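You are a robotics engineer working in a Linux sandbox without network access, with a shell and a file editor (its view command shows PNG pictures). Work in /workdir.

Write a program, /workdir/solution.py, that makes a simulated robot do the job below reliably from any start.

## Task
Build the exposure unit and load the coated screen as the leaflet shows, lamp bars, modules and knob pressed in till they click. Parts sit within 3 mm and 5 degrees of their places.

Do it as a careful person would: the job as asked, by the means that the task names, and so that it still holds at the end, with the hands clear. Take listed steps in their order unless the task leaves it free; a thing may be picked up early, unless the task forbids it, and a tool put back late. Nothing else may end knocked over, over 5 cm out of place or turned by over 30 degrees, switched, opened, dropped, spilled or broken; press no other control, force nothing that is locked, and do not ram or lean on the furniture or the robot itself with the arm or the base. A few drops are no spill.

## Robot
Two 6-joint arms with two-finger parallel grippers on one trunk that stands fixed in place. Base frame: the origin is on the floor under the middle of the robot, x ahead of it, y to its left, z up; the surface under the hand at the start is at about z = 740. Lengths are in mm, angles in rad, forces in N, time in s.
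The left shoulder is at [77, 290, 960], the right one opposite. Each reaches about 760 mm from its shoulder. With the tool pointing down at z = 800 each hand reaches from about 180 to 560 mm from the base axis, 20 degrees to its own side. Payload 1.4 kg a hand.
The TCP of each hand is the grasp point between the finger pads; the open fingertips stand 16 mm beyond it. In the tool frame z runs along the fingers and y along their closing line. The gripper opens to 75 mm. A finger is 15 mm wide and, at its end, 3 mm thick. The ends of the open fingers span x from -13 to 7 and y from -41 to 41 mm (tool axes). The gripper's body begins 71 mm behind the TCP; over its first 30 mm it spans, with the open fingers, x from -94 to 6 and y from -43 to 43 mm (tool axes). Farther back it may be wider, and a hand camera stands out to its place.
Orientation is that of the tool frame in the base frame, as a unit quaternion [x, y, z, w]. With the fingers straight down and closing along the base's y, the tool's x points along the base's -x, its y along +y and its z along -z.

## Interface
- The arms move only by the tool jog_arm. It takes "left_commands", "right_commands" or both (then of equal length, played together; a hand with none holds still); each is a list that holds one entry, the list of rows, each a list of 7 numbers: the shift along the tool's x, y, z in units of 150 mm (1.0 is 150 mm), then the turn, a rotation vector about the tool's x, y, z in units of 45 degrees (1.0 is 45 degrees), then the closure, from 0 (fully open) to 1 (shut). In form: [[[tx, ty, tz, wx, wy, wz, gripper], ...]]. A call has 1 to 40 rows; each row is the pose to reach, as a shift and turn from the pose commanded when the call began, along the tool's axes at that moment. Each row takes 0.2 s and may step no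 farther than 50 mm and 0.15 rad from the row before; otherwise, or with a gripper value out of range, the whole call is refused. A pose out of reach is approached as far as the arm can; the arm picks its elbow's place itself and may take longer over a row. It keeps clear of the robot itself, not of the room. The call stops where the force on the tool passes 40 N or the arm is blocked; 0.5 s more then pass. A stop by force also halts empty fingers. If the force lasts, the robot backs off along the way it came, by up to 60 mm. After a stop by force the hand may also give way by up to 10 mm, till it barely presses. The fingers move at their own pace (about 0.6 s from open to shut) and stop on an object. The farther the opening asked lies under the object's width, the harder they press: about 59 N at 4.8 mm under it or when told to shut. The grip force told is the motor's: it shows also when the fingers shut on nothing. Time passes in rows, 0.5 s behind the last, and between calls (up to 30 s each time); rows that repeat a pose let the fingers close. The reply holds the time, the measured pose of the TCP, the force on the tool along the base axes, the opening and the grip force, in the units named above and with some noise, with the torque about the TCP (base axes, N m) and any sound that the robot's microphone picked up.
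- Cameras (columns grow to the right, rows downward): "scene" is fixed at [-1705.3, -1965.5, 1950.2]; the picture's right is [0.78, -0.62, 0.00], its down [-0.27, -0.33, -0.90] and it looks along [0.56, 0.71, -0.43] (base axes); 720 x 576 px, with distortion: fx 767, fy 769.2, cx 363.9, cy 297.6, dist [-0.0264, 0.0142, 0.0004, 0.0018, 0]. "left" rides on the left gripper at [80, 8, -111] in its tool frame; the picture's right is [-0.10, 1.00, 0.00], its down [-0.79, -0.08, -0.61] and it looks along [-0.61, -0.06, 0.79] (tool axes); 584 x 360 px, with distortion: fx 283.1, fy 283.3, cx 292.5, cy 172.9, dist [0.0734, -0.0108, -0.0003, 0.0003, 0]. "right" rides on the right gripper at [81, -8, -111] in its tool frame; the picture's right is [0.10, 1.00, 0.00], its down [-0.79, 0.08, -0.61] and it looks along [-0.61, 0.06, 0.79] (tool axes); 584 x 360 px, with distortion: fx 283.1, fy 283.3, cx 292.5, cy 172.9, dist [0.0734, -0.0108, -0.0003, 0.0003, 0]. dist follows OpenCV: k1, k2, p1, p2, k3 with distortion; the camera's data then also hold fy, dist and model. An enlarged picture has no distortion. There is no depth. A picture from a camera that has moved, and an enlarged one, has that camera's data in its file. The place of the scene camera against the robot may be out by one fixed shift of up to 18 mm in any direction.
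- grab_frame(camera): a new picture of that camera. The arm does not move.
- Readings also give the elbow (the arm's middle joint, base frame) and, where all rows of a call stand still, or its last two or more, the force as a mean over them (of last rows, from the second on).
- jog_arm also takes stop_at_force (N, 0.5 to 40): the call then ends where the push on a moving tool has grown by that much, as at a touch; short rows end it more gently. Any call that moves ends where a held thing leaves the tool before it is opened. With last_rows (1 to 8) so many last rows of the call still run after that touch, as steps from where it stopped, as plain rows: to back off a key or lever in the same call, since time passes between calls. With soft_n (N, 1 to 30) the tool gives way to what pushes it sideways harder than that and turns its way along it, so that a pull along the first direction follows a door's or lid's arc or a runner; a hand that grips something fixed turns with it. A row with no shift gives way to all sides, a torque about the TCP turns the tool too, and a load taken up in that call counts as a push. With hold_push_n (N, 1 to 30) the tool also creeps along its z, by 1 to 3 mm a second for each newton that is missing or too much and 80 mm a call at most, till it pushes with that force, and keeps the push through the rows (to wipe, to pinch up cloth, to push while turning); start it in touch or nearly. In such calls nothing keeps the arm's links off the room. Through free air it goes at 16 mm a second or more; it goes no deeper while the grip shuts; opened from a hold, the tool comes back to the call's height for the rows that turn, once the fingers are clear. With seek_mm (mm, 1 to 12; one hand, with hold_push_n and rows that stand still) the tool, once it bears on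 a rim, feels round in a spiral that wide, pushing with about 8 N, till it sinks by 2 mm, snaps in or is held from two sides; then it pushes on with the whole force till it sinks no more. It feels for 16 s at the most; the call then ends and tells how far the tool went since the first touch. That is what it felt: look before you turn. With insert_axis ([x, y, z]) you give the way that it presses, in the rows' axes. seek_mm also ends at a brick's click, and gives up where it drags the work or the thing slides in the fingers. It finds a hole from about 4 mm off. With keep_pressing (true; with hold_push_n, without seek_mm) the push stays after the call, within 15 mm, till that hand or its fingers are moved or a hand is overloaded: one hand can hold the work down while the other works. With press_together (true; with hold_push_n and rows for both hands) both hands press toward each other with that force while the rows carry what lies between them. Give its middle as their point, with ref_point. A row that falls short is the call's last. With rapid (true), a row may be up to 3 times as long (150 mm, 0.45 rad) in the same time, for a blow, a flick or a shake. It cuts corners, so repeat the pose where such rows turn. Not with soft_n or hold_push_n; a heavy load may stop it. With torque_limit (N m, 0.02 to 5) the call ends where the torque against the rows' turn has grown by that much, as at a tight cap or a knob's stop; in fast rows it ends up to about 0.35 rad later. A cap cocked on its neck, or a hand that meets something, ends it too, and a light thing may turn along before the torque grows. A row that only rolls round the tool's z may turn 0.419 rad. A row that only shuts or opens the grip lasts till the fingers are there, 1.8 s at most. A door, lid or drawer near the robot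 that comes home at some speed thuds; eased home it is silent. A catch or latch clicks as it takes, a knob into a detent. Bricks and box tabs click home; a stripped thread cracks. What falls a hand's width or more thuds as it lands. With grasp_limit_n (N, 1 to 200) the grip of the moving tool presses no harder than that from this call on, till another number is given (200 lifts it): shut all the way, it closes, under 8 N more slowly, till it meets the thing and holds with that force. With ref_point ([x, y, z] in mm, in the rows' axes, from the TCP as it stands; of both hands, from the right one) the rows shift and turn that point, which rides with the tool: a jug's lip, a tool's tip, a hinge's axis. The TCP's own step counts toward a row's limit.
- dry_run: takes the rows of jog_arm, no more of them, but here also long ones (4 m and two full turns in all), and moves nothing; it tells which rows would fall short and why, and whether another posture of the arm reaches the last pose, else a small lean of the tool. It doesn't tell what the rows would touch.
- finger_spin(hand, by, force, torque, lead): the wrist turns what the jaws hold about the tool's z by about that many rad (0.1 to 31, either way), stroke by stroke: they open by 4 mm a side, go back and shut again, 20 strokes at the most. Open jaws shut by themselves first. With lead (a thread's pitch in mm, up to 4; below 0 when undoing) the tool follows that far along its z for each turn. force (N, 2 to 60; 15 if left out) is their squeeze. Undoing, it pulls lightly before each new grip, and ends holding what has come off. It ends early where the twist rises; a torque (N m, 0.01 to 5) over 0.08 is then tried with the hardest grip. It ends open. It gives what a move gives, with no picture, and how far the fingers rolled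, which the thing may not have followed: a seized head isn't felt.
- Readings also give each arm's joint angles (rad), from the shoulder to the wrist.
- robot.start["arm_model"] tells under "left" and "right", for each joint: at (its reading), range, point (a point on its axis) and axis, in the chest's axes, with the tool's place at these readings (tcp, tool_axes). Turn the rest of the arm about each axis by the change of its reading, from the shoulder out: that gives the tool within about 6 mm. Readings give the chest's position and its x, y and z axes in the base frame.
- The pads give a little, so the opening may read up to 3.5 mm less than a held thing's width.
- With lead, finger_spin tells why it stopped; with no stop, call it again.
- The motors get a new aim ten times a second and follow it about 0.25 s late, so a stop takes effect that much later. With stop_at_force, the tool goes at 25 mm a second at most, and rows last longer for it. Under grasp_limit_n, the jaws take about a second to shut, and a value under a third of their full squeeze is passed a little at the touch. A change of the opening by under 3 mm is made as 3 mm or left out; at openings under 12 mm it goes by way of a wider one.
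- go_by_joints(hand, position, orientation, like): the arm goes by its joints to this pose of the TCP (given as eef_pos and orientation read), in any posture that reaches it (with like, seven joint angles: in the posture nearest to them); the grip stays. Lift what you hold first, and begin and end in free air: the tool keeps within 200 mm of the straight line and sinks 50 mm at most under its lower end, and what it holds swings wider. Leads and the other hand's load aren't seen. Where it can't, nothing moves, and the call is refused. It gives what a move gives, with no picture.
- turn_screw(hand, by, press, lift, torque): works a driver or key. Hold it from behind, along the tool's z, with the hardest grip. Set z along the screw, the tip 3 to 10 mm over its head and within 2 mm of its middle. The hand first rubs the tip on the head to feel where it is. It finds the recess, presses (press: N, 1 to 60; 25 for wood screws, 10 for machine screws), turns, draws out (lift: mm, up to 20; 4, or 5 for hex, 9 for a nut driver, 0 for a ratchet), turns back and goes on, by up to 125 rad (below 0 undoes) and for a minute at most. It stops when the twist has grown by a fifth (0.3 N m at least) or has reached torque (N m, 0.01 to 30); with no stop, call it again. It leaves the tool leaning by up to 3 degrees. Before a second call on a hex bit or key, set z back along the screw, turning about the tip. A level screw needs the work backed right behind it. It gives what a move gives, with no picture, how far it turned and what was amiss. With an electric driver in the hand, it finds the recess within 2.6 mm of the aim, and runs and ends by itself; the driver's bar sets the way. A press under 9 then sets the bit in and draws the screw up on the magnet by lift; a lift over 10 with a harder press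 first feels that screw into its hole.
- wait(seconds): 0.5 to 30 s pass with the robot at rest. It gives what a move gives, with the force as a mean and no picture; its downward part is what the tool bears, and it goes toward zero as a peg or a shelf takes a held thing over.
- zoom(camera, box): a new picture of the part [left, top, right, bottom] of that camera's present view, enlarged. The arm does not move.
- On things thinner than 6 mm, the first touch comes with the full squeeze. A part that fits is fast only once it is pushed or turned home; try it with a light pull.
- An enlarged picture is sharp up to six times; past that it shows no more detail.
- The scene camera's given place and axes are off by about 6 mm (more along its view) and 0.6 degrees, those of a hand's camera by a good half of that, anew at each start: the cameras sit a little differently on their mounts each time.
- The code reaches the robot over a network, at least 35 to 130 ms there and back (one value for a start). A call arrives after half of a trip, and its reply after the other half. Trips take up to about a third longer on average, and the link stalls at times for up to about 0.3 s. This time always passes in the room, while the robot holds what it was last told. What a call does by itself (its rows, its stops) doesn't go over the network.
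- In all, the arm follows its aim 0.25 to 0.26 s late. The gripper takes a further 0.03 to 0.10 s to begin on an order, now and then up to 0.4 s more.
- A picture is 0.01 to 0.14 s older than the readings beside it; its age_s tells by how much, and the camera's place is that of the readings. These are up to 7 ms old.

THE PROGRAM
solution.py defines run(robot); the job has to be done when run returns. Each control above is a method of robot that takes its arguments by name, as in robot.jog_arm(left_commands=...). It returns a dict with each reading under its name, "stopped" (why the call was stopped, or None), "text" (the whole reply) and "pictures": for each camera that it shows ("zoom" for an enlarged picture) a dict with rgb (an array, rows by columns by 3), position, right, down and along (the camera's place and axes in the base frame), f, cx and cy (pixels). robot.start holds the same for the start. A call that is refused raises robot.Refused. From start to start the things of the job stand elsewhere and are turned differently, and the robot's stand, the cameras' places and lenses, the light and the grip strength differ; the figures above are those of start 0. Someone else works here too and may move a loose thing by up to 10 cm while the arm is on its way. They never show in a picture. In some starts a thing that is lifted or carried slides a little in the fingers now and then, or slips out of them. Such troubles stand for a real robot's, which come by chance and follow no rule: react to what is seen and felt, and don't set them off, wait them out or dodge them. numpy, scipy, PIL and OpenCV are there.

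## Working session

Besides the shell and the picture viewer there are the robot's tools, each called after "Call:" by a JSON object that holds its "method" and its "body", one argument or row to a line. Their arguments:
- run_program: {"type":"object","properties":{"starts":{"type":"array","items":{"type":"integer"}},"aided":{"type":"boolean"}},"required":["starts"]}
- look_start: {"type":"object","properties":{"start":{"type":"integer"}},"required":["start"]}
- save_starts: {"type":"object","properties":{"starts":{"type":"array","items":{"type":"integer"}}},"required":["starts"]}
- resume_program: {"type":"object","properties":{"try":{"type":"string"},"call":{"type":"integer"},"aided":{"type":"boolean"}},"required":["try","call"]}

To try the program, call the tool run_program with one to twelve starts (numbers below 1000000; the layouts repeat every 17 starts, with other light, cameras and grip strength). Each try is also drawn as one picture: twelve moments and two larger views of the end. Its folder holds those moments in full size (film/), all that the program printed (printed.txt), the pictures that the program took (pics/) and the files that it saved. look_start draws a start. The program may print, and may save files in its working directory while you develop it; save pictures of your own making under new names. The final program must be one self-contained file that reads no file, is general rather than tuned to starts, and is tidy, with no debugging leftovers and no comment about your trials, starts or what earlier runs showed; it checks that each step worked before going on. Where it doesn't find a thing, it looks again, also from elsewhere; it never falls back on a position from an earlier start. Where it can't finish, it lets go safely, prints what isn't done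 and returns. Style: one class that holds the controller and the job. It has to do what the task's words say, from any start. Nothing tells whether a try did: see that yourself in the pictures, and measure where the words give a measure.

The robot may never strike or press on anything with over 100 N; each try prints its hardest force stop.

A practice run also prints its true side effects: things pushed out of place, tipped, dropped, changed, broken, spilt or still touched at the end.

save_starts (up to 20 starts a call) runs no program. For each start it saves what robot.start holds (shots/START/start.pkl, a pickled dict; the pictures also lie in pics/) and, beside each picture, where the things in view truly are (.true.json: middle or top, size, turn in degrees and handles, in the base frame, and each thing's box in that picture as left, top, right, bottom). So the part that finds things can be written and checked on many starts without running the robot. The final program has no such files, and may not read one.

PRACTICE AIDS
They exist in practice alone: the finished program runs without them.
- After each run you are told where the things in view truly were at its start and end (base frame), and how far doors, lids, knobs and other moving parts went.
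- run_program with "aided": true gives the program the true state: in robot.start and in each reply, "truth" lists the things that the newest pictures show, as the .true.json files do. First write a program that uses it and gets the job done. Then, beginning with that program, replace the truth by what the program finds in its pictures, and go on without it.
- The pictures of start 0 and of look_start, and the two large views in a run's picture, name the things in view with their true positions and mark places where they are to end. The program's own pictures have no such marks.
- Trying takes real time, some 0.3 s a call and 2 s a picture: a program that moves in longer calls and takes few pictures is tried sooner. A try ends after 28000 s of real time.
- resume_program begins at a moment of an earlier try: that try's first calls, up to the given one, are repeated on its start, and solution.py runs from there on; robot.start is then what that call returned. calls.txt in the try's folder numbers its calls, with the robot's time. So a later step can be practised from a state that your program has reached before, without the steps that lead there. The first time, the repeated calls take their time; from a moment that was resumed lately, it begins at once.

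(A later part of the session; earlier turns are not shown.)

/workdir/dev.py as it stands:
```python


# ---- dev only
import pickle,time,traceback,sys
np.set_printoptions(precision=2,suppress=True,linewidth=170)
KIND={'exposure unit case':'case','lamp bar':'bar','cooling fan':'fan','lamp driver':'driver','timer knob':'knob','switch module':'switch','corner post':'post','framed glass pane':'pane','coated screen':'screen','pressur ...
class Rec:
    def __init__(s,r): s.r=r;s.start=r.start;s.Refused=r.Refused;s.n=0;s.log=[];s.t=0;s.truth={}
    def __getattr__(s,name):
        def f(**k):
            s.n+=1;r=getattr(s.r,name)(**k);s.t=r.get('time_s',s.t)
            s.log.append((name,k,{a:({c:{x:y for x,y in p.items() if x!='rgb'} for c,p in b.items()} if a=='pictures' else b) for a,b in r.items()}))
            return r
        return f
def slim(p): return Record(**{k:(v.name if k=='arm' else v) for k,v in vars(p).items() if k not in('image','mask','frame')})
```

View /workdir/m.png

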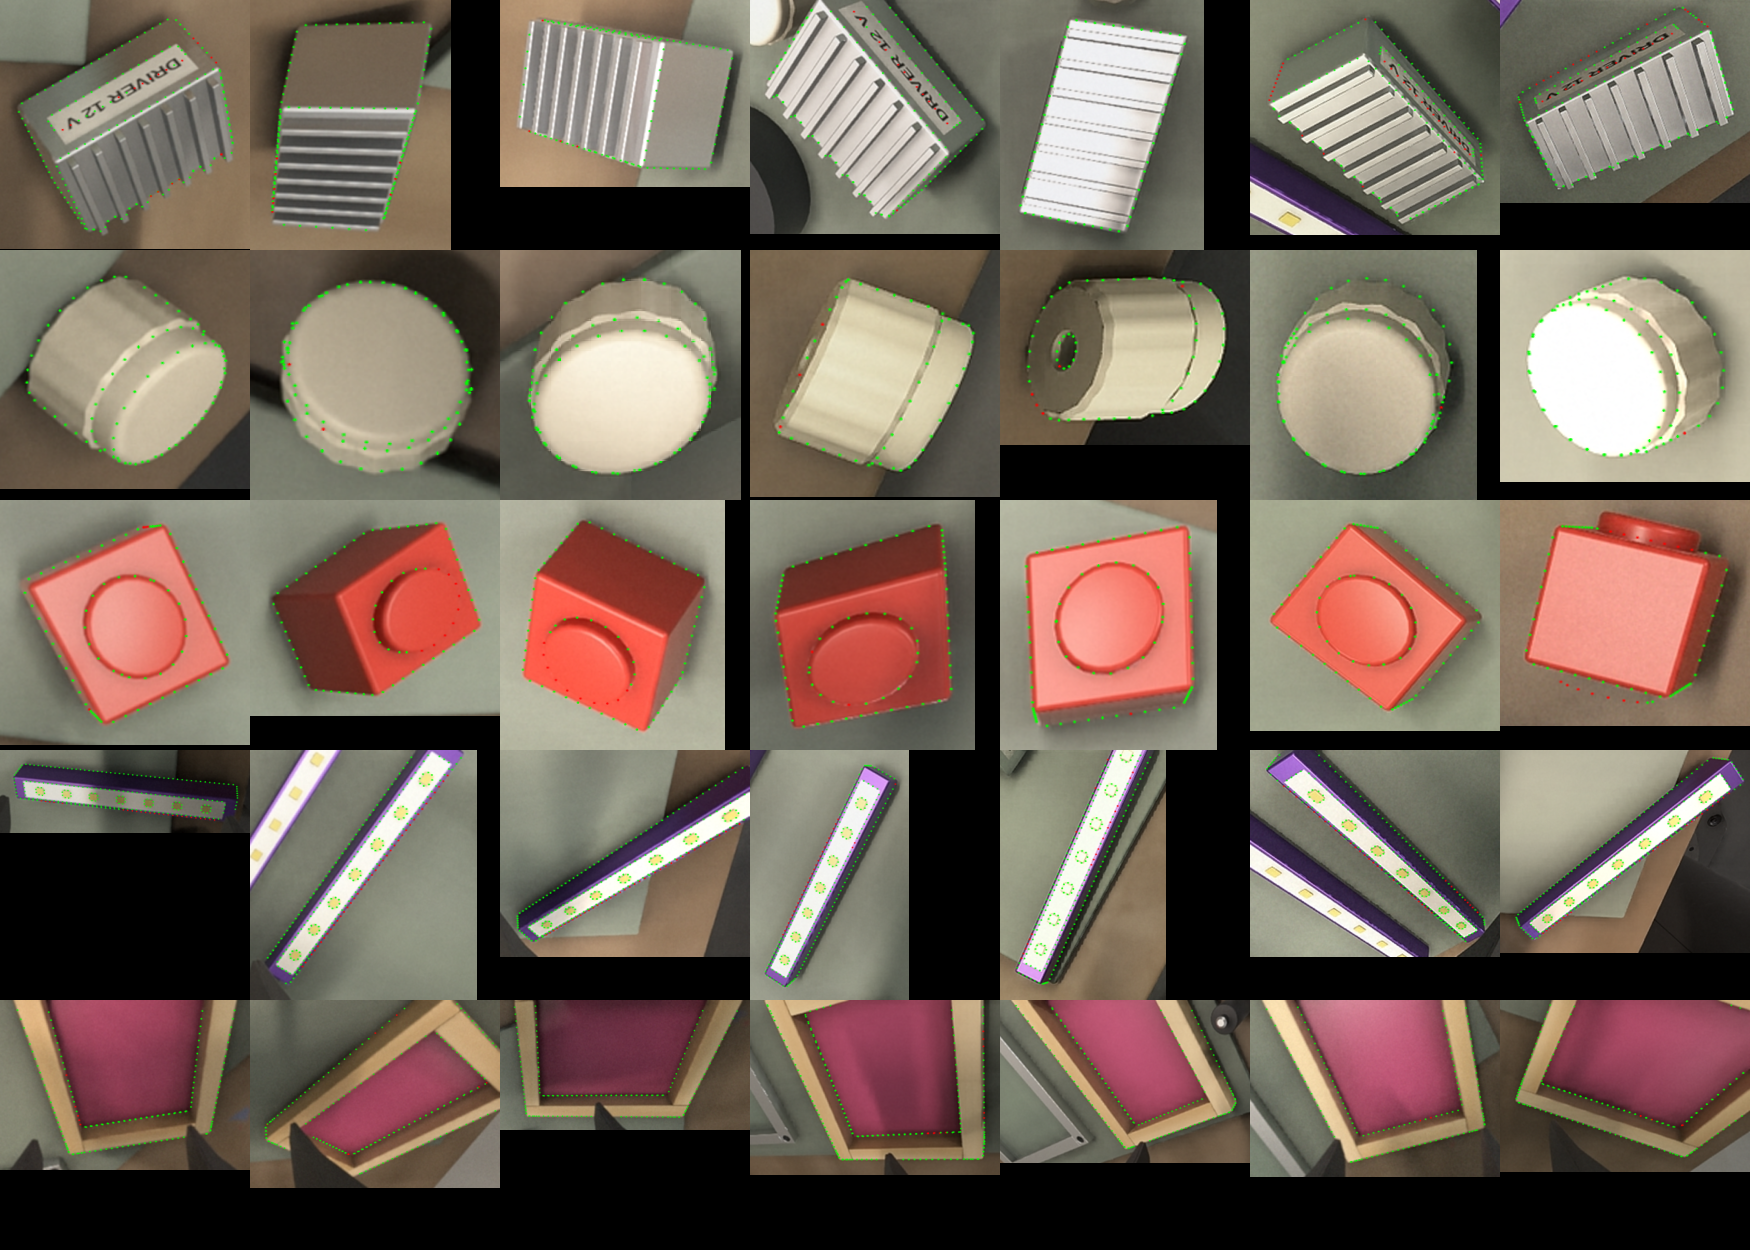

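```bash
cd /workdir; ls; wc -l src/*.py dev.py x1.py lib.py
```

```text
dev.py
lib.py
m.png
m2.png
mont.py
old
pics
runs
shots
solution.py
src
start0
t1.py
t2.py
t3.py
t4.py
t4b.py
t5.py
t6.py
t7.py
tab.py
tmp
x1.py
  193 src/a_geom.py
  234 src/b_shapes.py
  230 src/c_vision.py
  135 src/d_core.py
   88 src/e_find.py
  169 src/f_move.py
   15 dev.py
   21 x1.py
   64 lib.py
 1149 total
```

```bash
cd /workdir; cat src/a_geom.py src/b_shapes.py
```

```text
"""Builds the exposure unit and loads the coated screen.

The hand cameras find the parts by matching edge models. Each arm is calibrated against the case, every part is
measured again in the fingers and steered to its place by sight, and each step is checked before the next.
Lengths are in mm; a pose is a 4 x 4 matrix; a part's origin is the middle of its underside.
"""
from types import SimpleNamespace as Record

import cv2
import numpy as np
from numpy.lib.stride_tricks import sliding_window_view
from numpy.linalg import norm
from scipy.optimize import least_squares
from scipy.spatial import ConvexHull
from scipy.spatial.transform import Rotation

HANDS = ('left', 'right')
SIDE = {'left': 1, 'right': -1}
TABLE = 740.0
MAT = 9.0
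DEG = np.pi / 180
X, Y, Z = np.eye(3)
DOWN = np.diag([-1.0, 1.0, -1.0])


# ---------------------------------------------------------------- poses

def unit(v):
    return v / (norm(v, axis=-1, keepdims=True) + 1e-12)


def turn(axis, angle):
    """Rotation matrices about coordinate axis 0, 1 or 2."""
    angle = np.asarray(angle, float)
    i, j = (axis + 1) % 3, (axis + 2) % 3
    R = np.zeros(angle.shape + (3, 3))
    R[..., axis, axis] = 1
    R[..., i, i] = R[..., j, j] = np.cos(angle)
    R[..., j, i] = np.sin(angle)
    R[..., i, j] = -R[..., j, i]
    return R


def rx(degrees):
    return turn(0, np.radians(degrees))


def ry(degrees):
    return turn(1, np.radians(degrees))


def rz(degrees):
    return turn(2, np.radians(degrees))


def rotation(vector):
    return cv2.Rodrigues(np.array(vector, float))[0]


def rotvec(R):
    return Rotation.from_matrix(R).as_rotvec()


def pose(R=np.eye(3), p=(0, 0, 0)):
    p = np.asarray(p, float)
    T = np.zeros(np.broadcast_shapes(R.shape[:-2], p.shape[:-1]) + (4, 4))
    T[..., :3, :3], T[..., :3, 3], T[..., 3, 3] = R, p, 1
    return T


def shift(p):
    return pose(p=p)


def inv(T):
    R = np.swapaxes(T[..., :3, :3], -1, -2)
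    return pose(R, -(R @ T[..., :3, 3:])[..., 0])


def apply(T, points):
    """One point, or rows of points, moved by one pose or by each of several."""
    points = np.asarray(points, float)
    if points.ndim == 1:
        return T[..., :3, :3] @ points + T[..., :3, 3]
    return points @ np.swapaxes(T[..., :3, :3], -1, -2) + T[..., None, :3, 3]


def about(point, R):
    """The turn R about a point."""
    return pose(R, point - R @ point)


def nudged(T, step, pivot):
    """T shifted by step[:3] and turned by step[3:] about its own point pivot."""
    return shift(step[:3]) @ about(apply(T, pivot), rotation(step[3:])) @ T


def difference(A, B, pivot=(0, 0, 0)):
    """The step that nudges B to A."""
    return np.r_[apply(A, pivot) - apply(B, pivot), rotvec(A[:3, :3] @ B[:3, :3].T)]


def heading(v):
    return np.degrees(np.arctan2(v[..., 1], v[..., 0]))


def stiffness(*spread):
    """Information matrix for spreads in mm (three) and degrees (three)."""
    return np.diag((np.array(spread) * [1, 1, 1, DEG, DEG, DEG]) ** -2.0)


# ---------------------------------------------------------------- arm kinematics

def read_links(model, chest):
    """Link lengths and joint ranges, for angles counted from upper arm up, forearm level, fingers down."""
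    used = [0, 1, 3, 4, 5, 6]
    zero = np.array([0, 0, 1, 1, 1, 0]) * np.pi / 2
    M, points, axes = np.eye(4), [], []
    for joint, angle in zip(used, zero):
        point, axis = np.add(model['point'][joint], chest), unit(np.array(model['axis'][joint]))
        points.append(apply(M, point))
        axes.append(M[:3, :3] @ axis)
        M = M @ about(point, rotation(axis * (angle - model['at'][joint])))
    P, tcp = np.array(points), apply(M, np.add(model['tcp'], chest))
    signs = np.sign([axes[0][2], 1, 1, 1, axes[4][0], axes[5][2]])
    return Record(base=np.r_[P[0, :2], P[1, 2]], shoulder=P[1, 0] - P[0, 0], upper=P[2, 2] - P[1, 2],
                  fore=(P[3] - P[2]) * [1, 0, 1], drop=P[3, 2] - P[4, 2],
                  wrist=DOWN @ (np.r_[P[5, :2], P[4, 2]] - tcp),
                  range=np.sort((np.array(model['range'])[used] - zero[:, None]) * signs[:, None], axis=1))


def forward(links, q):
    """Tool poses for joint angles."""
    swing, pitch = turn(2, q[..., 0]), np.cumsum(q[..., 1:4], axis=-1)
    wrist = (links.shoulder * X + turn(1, pitch[..., 0]) @ (links.upper * Z) + turn(1, pitch[..., 1]) @ links.fore
             - turn(1, pitch[..., 2]) @ (links.drop * Z))
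    R = swing @ turn(1, pitch[..., 2]) @ turn(0, q[..., 4]) @ turn(2, q[..., 5]) @ DOWN
    return pose(R, links.base + (swing @ wrist[..., None])[..., 0] - R @ links.wrist)


def joints(links, T):
    """Joint angles for tool poses; beyond the reach the elbow comes out straight."""
    R = T[..., :3, :3]
    wrist = apply(T, links.wrist) - links.base
    swing = np.arctan2(wrist[..., 1], wrist[..., 0])
    M = turn(2, -swing) @ R @ DOWN
    pitch = np.arctan2(M[..., 0, 2], M[..., 2, 2])
    out = np.hypot(wrist[..., 0], wrist[..., 1]) - links.shoulder + links.drop * np.sin(pitch)
    up = wrist[..., 2] + links.drop * np.cos(pitch)
    fore = norm(links.fore)
    bend = np.arccos(np.clip((out ** 2 + up ** 2 - links.upper ** 2 - fore ** 2) / (2 * links.upper * fore), -1, 1))
    shoulder = np.arctan2(out, up) - np.arctan2(fore * np.sin(bend), links.upper + fore * np.cos(bend))
    elbow = bend - np.arctan2(links.fore[0], links.fore[2])
    return np.stack([swing, shoulder, elbow, pitch - shoulder - elbow, -np.arcsin(np.clip(M[..., 1, 2], -1, 1)),
                     np.arctan2(M[..., 1, 0], M[..., 1, 1])], axis=-1)


# What parts an arm from its readings: base shift and tilt, joint offsets, wrist sag, camera shift and turn.
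ERROR_MEAN = np.array([0, 0, 0, 0, -.8, 0, 0, .35, 0, .5, 0, 0, .55, .7, .4, 0, 0, 0, 0, 0, 0])
ERROR_SPREAD = np.array([9, 5, 2, .25, .3, .1, .6, .5, .4, 2.2, 1.8, 1.8, .15, .25, .5, 2.5, 2.5, 5, .3, .3, .3])


def offset_pose(six, pivot=np.zeros(3)):
    return shift(six[:3]) @ about(pivot, rotation(six[3:] * DEG))


def joint_errors(error, q):
    """True joint angles less the read ones; the wrist yields to the hand's weight."""
    level = turn(1, q[..., 1:4].sum(-1))
    hand = level @ turn(0, q[..., 4]) @ turn(2, q[..., 5])
    torque = np.cross(hand @ [-.14, 0, -.56] - level @ [0, 0, .74], -Z)
    sag = np.stack([torque[..., 1], (torque * level[..., 0]).sum(-1), (torque * hand[..., 2]).sum(-1)], axis=-1)
    return (error[6:12] + np.concatenate([0 * sag, sag * error[12:15]], axis=-1)) * DEG


def camera_pose(arm, q, error):
    true = forward(arm.links, q + joint_errors(error, q))
    return offset_pose(error[:6], arm.links.base) @ true @ arm.mount @ offset_pose(error[15:])


def tool_pose(arm, q):
    """Where the fingers truly are at these readings."""
    return camera_pose(arm, q, arm.error) @ inv(arm.eye)


def readings_for(arm, T):
    """The joint readings at which the fingers truly are at T."""
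    error = arm.error
    base, camera = offset_pose(error[:6], arm.links.base), arm.mount @ offset_pose(error[15:])
    q = joints(arm.links, inv(base) @ T @ (arm.eye @ inv(camera)))
    return q - joint_errors(error, q - error[6:12] * DEG)


# ---------------------------------------------------------------- edge models

# Weights on log RGB whose sum is greater inside a material than beside it; zeros accept any contrast.
CONTRAST = {'plain': (0, 0, 0), 'steel': (0, 0, 0), 'dark': (-.33, -.33, -.33), 'light': (.33, .33, .33),
            'gold': (.6, .4, -1), 'purple': (.4, -1, .6), 'red': (1, -.6, -.4), 'blue': (-1, -.1, .8),
            'green': (-1, .7, .3)}
MATERIALS = list(CONTRAST)
WEIGHTS = np.array(list(CONTRAST.values()), np.float32)
CREASE, MARKING, FLANK = range(3)
EDGE = np.dtype([('point', float, 3), ('along', float, 3), ('face', float, 3), ('other', float, 3),
                 ('radius', float), ('sort', int), ('weight', float), ('material', int)])


def edge_points(points, along, face, other, material, radius, sort, weight):
    edges = np.zeros(len(points), EDGE)
    for name, value in zip(EDGE.names, (points, along, face, other, radius, sort, weight, MATERIALS.index(material))):
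        edges[name] = value
    return edges[edges['weight'] > 0]


def line(a, b, face, other, material, radius, sort, weight, step):
    count = int(norm(b - a) / step + .537)
    share = (np.arange(count) + .75) / (count + .5)
    return edge_points(a + share[:, None] * (b - a), unit(b - a), face, other, material, radius, sort, weight)


def circle(centre, size, face, material, radius, sort, weight):
    out = rz(np.linspace(0, 360, max(12, int(2.513 * size)), endpoint=False)) @ X
    return edge_points(centre + size * out, np.cross(face, out), face, out, material, radius, sort, weight)


def solid(corners, material, radius=0, step=2.5, weight=1):
    """A piece of a shape: its edges, and the convex bodies that hide what is behind them."""
    corners = np.array(corners, float)
    hull = ConvexHull(corners)
    planes, edges = hull.equations, {}
    for i, neighbours in enumerate(hull.neighbors):
        for j in neighbours:
            if tuple(planes[i, :3].round(2)) < tuple(planes[j, :3].round(2)):
                a, b = sorted(set(hull.simplices[i]) & set(hull.simplices[j]))
                edges[a, b] = line(corners[a], corners[b], planes[i, :3], planes[j, :3], material, radius, CREASE,
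                                   weight, step)
    body = Record(planes=np.unique(planes.round(5), axis=0), corners=corners, material=material)
    return np.concatenate([edges[key] for key in sorted(edges)]), [body]


def box(x, y, length, width, low, high, material, radius=0, step=2.5, weight=1):
    corners = [(x + s * length / 2, y + t * width / 2, z) for s in (-1, 1) for t in (-1, 1) for z in (low, high)]
    return solid(corners, material, radius, step, weight)


def cylinder(x, y, size, low, high, material, radius=0, weight=1):
    a, b = np.array([[x, y, low], [x, y, high]], float)
    out = rz(np.arange(0, 360, 22.5)) @ X
    edges = [circle(a, size, -Z, material, radius, CREASE, weight),
             circle(b, size, Z, material, radius, CREASE, weight),
             line(a, b, 0, 0, material, size, FLANK, weight, 2.5),
             line(b, a, 0, 0, material, size, FLANK, weight, 2.5)]
    planes = np.r_[np.c_[out, -.98 * size - out @ a], [[0, 0, 1, -high], [0, 0, -1, low]]]
    body = Record(planes=planes, corners=np.r_[a + size * out, b + size * out], material=material)
    return np.concatenate(edges), [body]


def patch(centre, length, width, material, step=2.5, axes=(X, Y, Z), weight=1):
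    """A flat rectangular marking."""
    u, v, up = axes
    sides = [(s * a, b) for s in (-1, 1) for a, b in ((u * length / 2, v * width / 2), (v * width / 2, u * length / 2))]
    return np.concatenate([line(centre + a - b, centre + a + b, up, unit(a), material, 0, MARKING, weight, step)
                           for a, b in sides]), []


def disc(centre, size, material, face=Z, weight=1):
    """A flat round marking."""
    return circle(centre, size, face, material, 0, MARKING, weight), []


def frame(length, width, height, material, radius):
    return [piece for s in (-1, 1) for piece in (
        box(0, s * (width / 2 - 7), length, 14, 0, height, material, radius, 5),
        box(s * (length / 2 - 7), 0, 14, width, 0, height, material, radius, 5))]


def socket_wall(x, y, z, facing, length, height):
    section = ((0, 0), (3, 0), (3, height), (1.4, height), (0, height - 1.6))
    corners = [(out, s * length / 2, up) for s in (-1, 1) for out, up in section]
    return solid(apply(pose(rz(facing), (x, y, z)), corners), 'dark')


def shape(*pieces):
    bodies = [body for piece in pieces for body in piece[1]]
    corners = np.vstack([body.corners for body in bodies])
    return Record(edges=np.concatenate([piece[0] for piece in pieces]), bodies=bodies, corners=corners,
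                  planes=np.vstack([body.planes for body in bodies]).astype(np.float32),
                  first=np.cumsum([0] + [len(body.planes) for body in bodies[:-1]]),
                  materials=np.array([MATERIALS.index(body.material) for body in bodies]),
                  centre=(corners.min(0) + corners.max(0)) / 2, size=np.ptp(corners, axis=0))


FLOOR, RIM, DECK = 13.0, 26.0, 27.0
BAR_PLACES = [(-40, y, FLOOR) for y in (-54, -18, 18, 54)]
POST_PLACES = [(-40 + x, y, FLOOR) for x in (-86, 86) for y in (-71, 71)]
SOCKETS = {'switch': (82.2, -62, 24, 24), 'fan': (100.2, 12, 40, 40), 'driver': (100.2, 68, 50, 30)}
SHAFT = (122.2, -62)


def case_body():
    return [box(101.35, 0, 77.3, 190, 0, DECK, 'blue', 1, 6), box(-138.5, 0, 3, 190, 0, RIM, 'blue', .5, 6),
            *[box(-38.65, y, 202.7, 3, 0, RIM, 'blue', .5, 6) for y in (-93.5, 93.5)],
            box(0, 0, 278, 188, 0, FLOOR, 'plain', weight=0), patch((-37.15, 0, FLOOR), 199.7, 184, 'light', 6)]


def case_fittings():
    pieces = [cylinder(*SHAFT, 2.9, DECK, 38, 'steel', 1, .5)]
    for x, y, z in POST_PLACES:
        pieces.append(cylinder(x, y, 3.4, z, 36, 'steel', 1, .5))
    for s in (-1, 1):
        for x, y, z in BAR_PLACES:
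            pieces += [patch((x + 52 * s, y, z + .1), 6, 6, 'gold', 2),
                       socket_wall(x + 60.4 * s, y, z, 90 - 90 * s, 20.6, 6.6),
                       *[socket_wall(x + 55 * s, y + 7.4 * t, z, 90 * t, 16.7, 6.6) for t in (-1, 1)]]
        for x, y, length, width in SOCKETS.values():
            pieces += [patch((x + 6 * s, y, DECK + .1), 6, 6, 'gold', 2),
                       socket_wall(x + s * (length / 2 + .4), y, DECK, 90 - 90 * s, width + 6.8, 5.5),
                       socket_wall(x, y + s * (width / 2 + .4), DECK, 90 * s, length + 6.8, 5.5)]
    return pieces


# A finger in the tool's frame, y from its pad: the line that the camera sees, and two convex halves.
FINGER_LINE = np.array([[-32, 0, -22], [-6.3, 0, 14.9], [6, 0, 15.5], [7.7, 2.1, 14], [8, 6.8, -13.4], [8.8, 17, -40]])
FINGER_HALVES = (np.array([*FINGER_LINE[1:5], [8, 0, -13.4], [-26, 0, -13.4]]),
                 np.array([[8, 0, -13.4], [8, 6.8, -13.4], [-26, 0, -13.4], [-62, 0, -55], [9, 24, -52],
                           [10, 0, -71], [10, 27, -71], [-90, 0, -71]]))


def open_fingers():
    face = unit(np.array([.6, 0, -.8]))
    pieces = [box(0, 0, 1, 1, 16, 17, 'plain', weight=0)]
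    for s in (-1, 1):
        corners = (FINGER_LINE + 37.5 * Y) * [1, s, 1]
        pieces += [(line(a, b, face, s * unit(np.cross(face, b - a)), 'dark', 0, MARKING, 1, norm(b - a) / count), [])
                   for a, b, count in zip(corners, corners[1:], (12, 7, 2, 10, 10))]
    return shape(*pieces)


SHAPES = {
    'case': shape(*case_body(), *case_fittings()),
    'bar': shape(box(0, 0, 120, 14, 0, 15, 'purple', .8), patch((0, 0, 15.2), 109, 10.8, 'light'),
                 *[patch((x, 0, 16), 4.5, 4.5, 'gold', 2, weight=.5) for x in range(-45, 46, 15)]),
    'fan': shape(box(0, 0, 40, 40, 0, 17.3, 'dark', 1), disc((0, 0, 18), 6.5, 'light')),
    'driver': shape(box(0, 0, 50, 30, 0, 26, 'plain', .8), box(0, 0, 44.4, 28.4, 26, 30, 'plain', weight=0),
                    *[patch((7.1 * k, 0, 30), 1.8, 28.4, 'light', 5) for k in range(-3, 4)],
                    *[patch((0, 15 * s, 12), 42, 11, 'light', axes=(X, Z, s * Y)) for s in (-1, 1)]),
    'knob': shape(cylinder(0, 0, 11, 0, 13, 'plain'), cylinder(0, 0, 10.5, 13, 19, 'plain', 1.5),
                  disc((0, 0, 19), 9.8, 'light')),
    'switch': shape(box(0, 0, 24, 24, 0, 20, 'red', 1.1), cylinder(0, 0, 7.6, 20, 23, 'plain', 1)),
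    'post': shape(cylinder(0, 0, 8, 0, 56, 'dark'), cylinder(0, 0, 3, 56, 63, 'steel', .7)),
    'pane': shape(*frame(186, 156, 12, 'plain', .3),
                  *[disc((x, y, 12), 4, 'dark') for x in (-86, 86) for y in (-71, 71)]),
    'screen': shape(*frame(154, 124, 18, 'gold', .7), box(0, 0, 150, 120, 0, .5, 'purple', weight=0),
                    patch((0, 0, .5), 126, 96, 'purple', 5)),
    'pad': shape(box(0, 0, 120, 90, 0, 16, 'dark', 0, 5), box(0, 0, 120, 90, 16, 21, 'light', .7, 5),
                 cylinder(0, 0, 7, 21, 62, 'plain', 1.5)),
    'weight': shape(cylinder(0, 0, 26, 0, 22, 'dark'), disc((0, 0, 22), 8.3, 'dark')),
    'mat': shape(box(0, 0, 350, 250, 0, MAT, 'green', 0, 10)),
    'leaflet': shape(solid([ry(26) @ (x, y, z) for x in (0, 3) for y in (-211, 211) for z in (4, 300)], 'light', 0, 10),
                     solid([(x, y, z) for x, z in ((6, 0), (140, 0), (140, 270)) for y in (-205, 205)], 'plain',
                           weight=0)),
}

# Ranges of brightness, red over green and blue over green, in logs and against the mats' colour.
PINK, RED = ((-1.5, .5), (.4, 2), (.08, 1)), ((-1.5, .5), (.4, 2), (-.4, .15))
PURPLE, WHITE = ((-1.6, .5), (0, .65), (.2, 1.5)), ((.15, 2), (-.04, .16), (-.02, .3))
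BLACK, GREY = ((-3, -.35), (-.03, .17), (-.08, .17)), ((-.9, 2), (-.03, .12), (.02, .22))
PLY, CREAM = ((-.1, 2), (-.03, .35), (-.45, -.06)), ((-.35, 2), (.02, .14), (-.07, .1))

# Per kind: how many, the turn after which it looks the same (0: round), other ways that it may lie, its colours.
PARTS = {
    'screen': Record(count=1, period=180, lying=[], colours=[PINK, PLY]),
    'pad': Record(count=1, period=180, lying=[], colours=[PLY, BLACK, WHITE]),
    'bar': Record(count=4, period=180, lying=[rx(90)], colours=[PURPLE, WHITE]),
    'pane': Record(count=1, period=180, lying=[], colours=[GREY]),
    'weight': Record(count=1, period=0, lying=[], colours=[BLACK]),
    'fan': Record(count=1, period=90, lying=[], colours=[BLACK]),
    'switch': Record(count=1, period=90, lying=[rx(90)], colours=[RED]),
    'post': Record(count=4, period=0, lying=[rx(90), rx(52), rx(36)], colours=[BLACK]),
    'driver': Record(count=1, period=180, lying=[], colours=[GREY, CREAM]),
    'knob': Record(count=1, period=0, lying=[rx(90)], colours=[CREAM, WHITE]),
}


def resting(model, R):
    """Poses with these turns that have the model's middle over the origin and its lowest point level with it."""
    T = pose(R, -R @ model.centre)
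    T[..., 2, 3] -= apply(T, model.corners)[..., 2].min(-1)
    return T


def rests(kind, cell):
    """Every way that a part may lie, turned in steps that move its corners by about two cells."""
    model, part = SHAPES[kind], PARTS[kind]
    step = min(15, 4 * cell / norm(model.size) / DEG)
    turns = [rz(np.arange(0, part.period or 1, step))] + [rz(np.arange(0, 360, step)) @ R for R in part.lying]
    return resting(model, np.concatenate(turns))


def crossings(model, points, eye):
    """Which bodies each ray from a point to the eye passes, and how far along it leaves them."""
    start = points.astype(np.float32) @ model.planes[:, :3].T + model.planes[:, 3]
    change = model.planes[:, :3] @ eye.astype(np.float32) + model.planes[:, 3] - start
    share = -start / np.where(change == 0, 1e-6, change)
    enter = np.maximum.reduceat(np.where(change < 0, share, -9), model.first, axis=1)
    leave = np.minimum.reduceat(np.where(change >= 0, share, 9), model.first, axis=1)
    return (enter < leave) & (enter < 1), leave


def outline(model, eye):
    """The edge points that show from an eye in the model's frame: points, outward normals, indices."""
    edges = model.edges
    view = unit(eye - edges['point'])
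    front, back = (edges['face'] * view).sum(1), (edges['other'] * view).sum(1)
    index = np.flatnonzero(np.where(edges['sort'] == MARKING, front > .15,
                                    (edges['sort'] == FLANK) | ((front > 0) != (back > 0))))
    edges = edges[index]
    marking, flank = (edges['sort'] == MARKING)[:, None], (edges['sort'] == FLANK)[:, None]
    radius, corner = edges['radius'][:, None], edges['face'] + edges['other']
    normal = unit(np.cross(edges['along'], view[index]))
    normal *= np.where((normal * np.where(marking, edges['other'], corner)).sum(1) < 0, -1, 1)[:, None]
    probe = edges['point'] + np.where(marking, .1 * edges['face'], (radius * flank + .15) * normal)
    passed, leave = crossings(model, probe, eye)
    alike = (model.materials == edges['material'][:, None]) & ~marking
    shown = ~(passed & ((leave > .004) | alike)).any(1)
    return (edges['point'] + radius * (normal - corner))[shown], normal[shown], index[shown]
```

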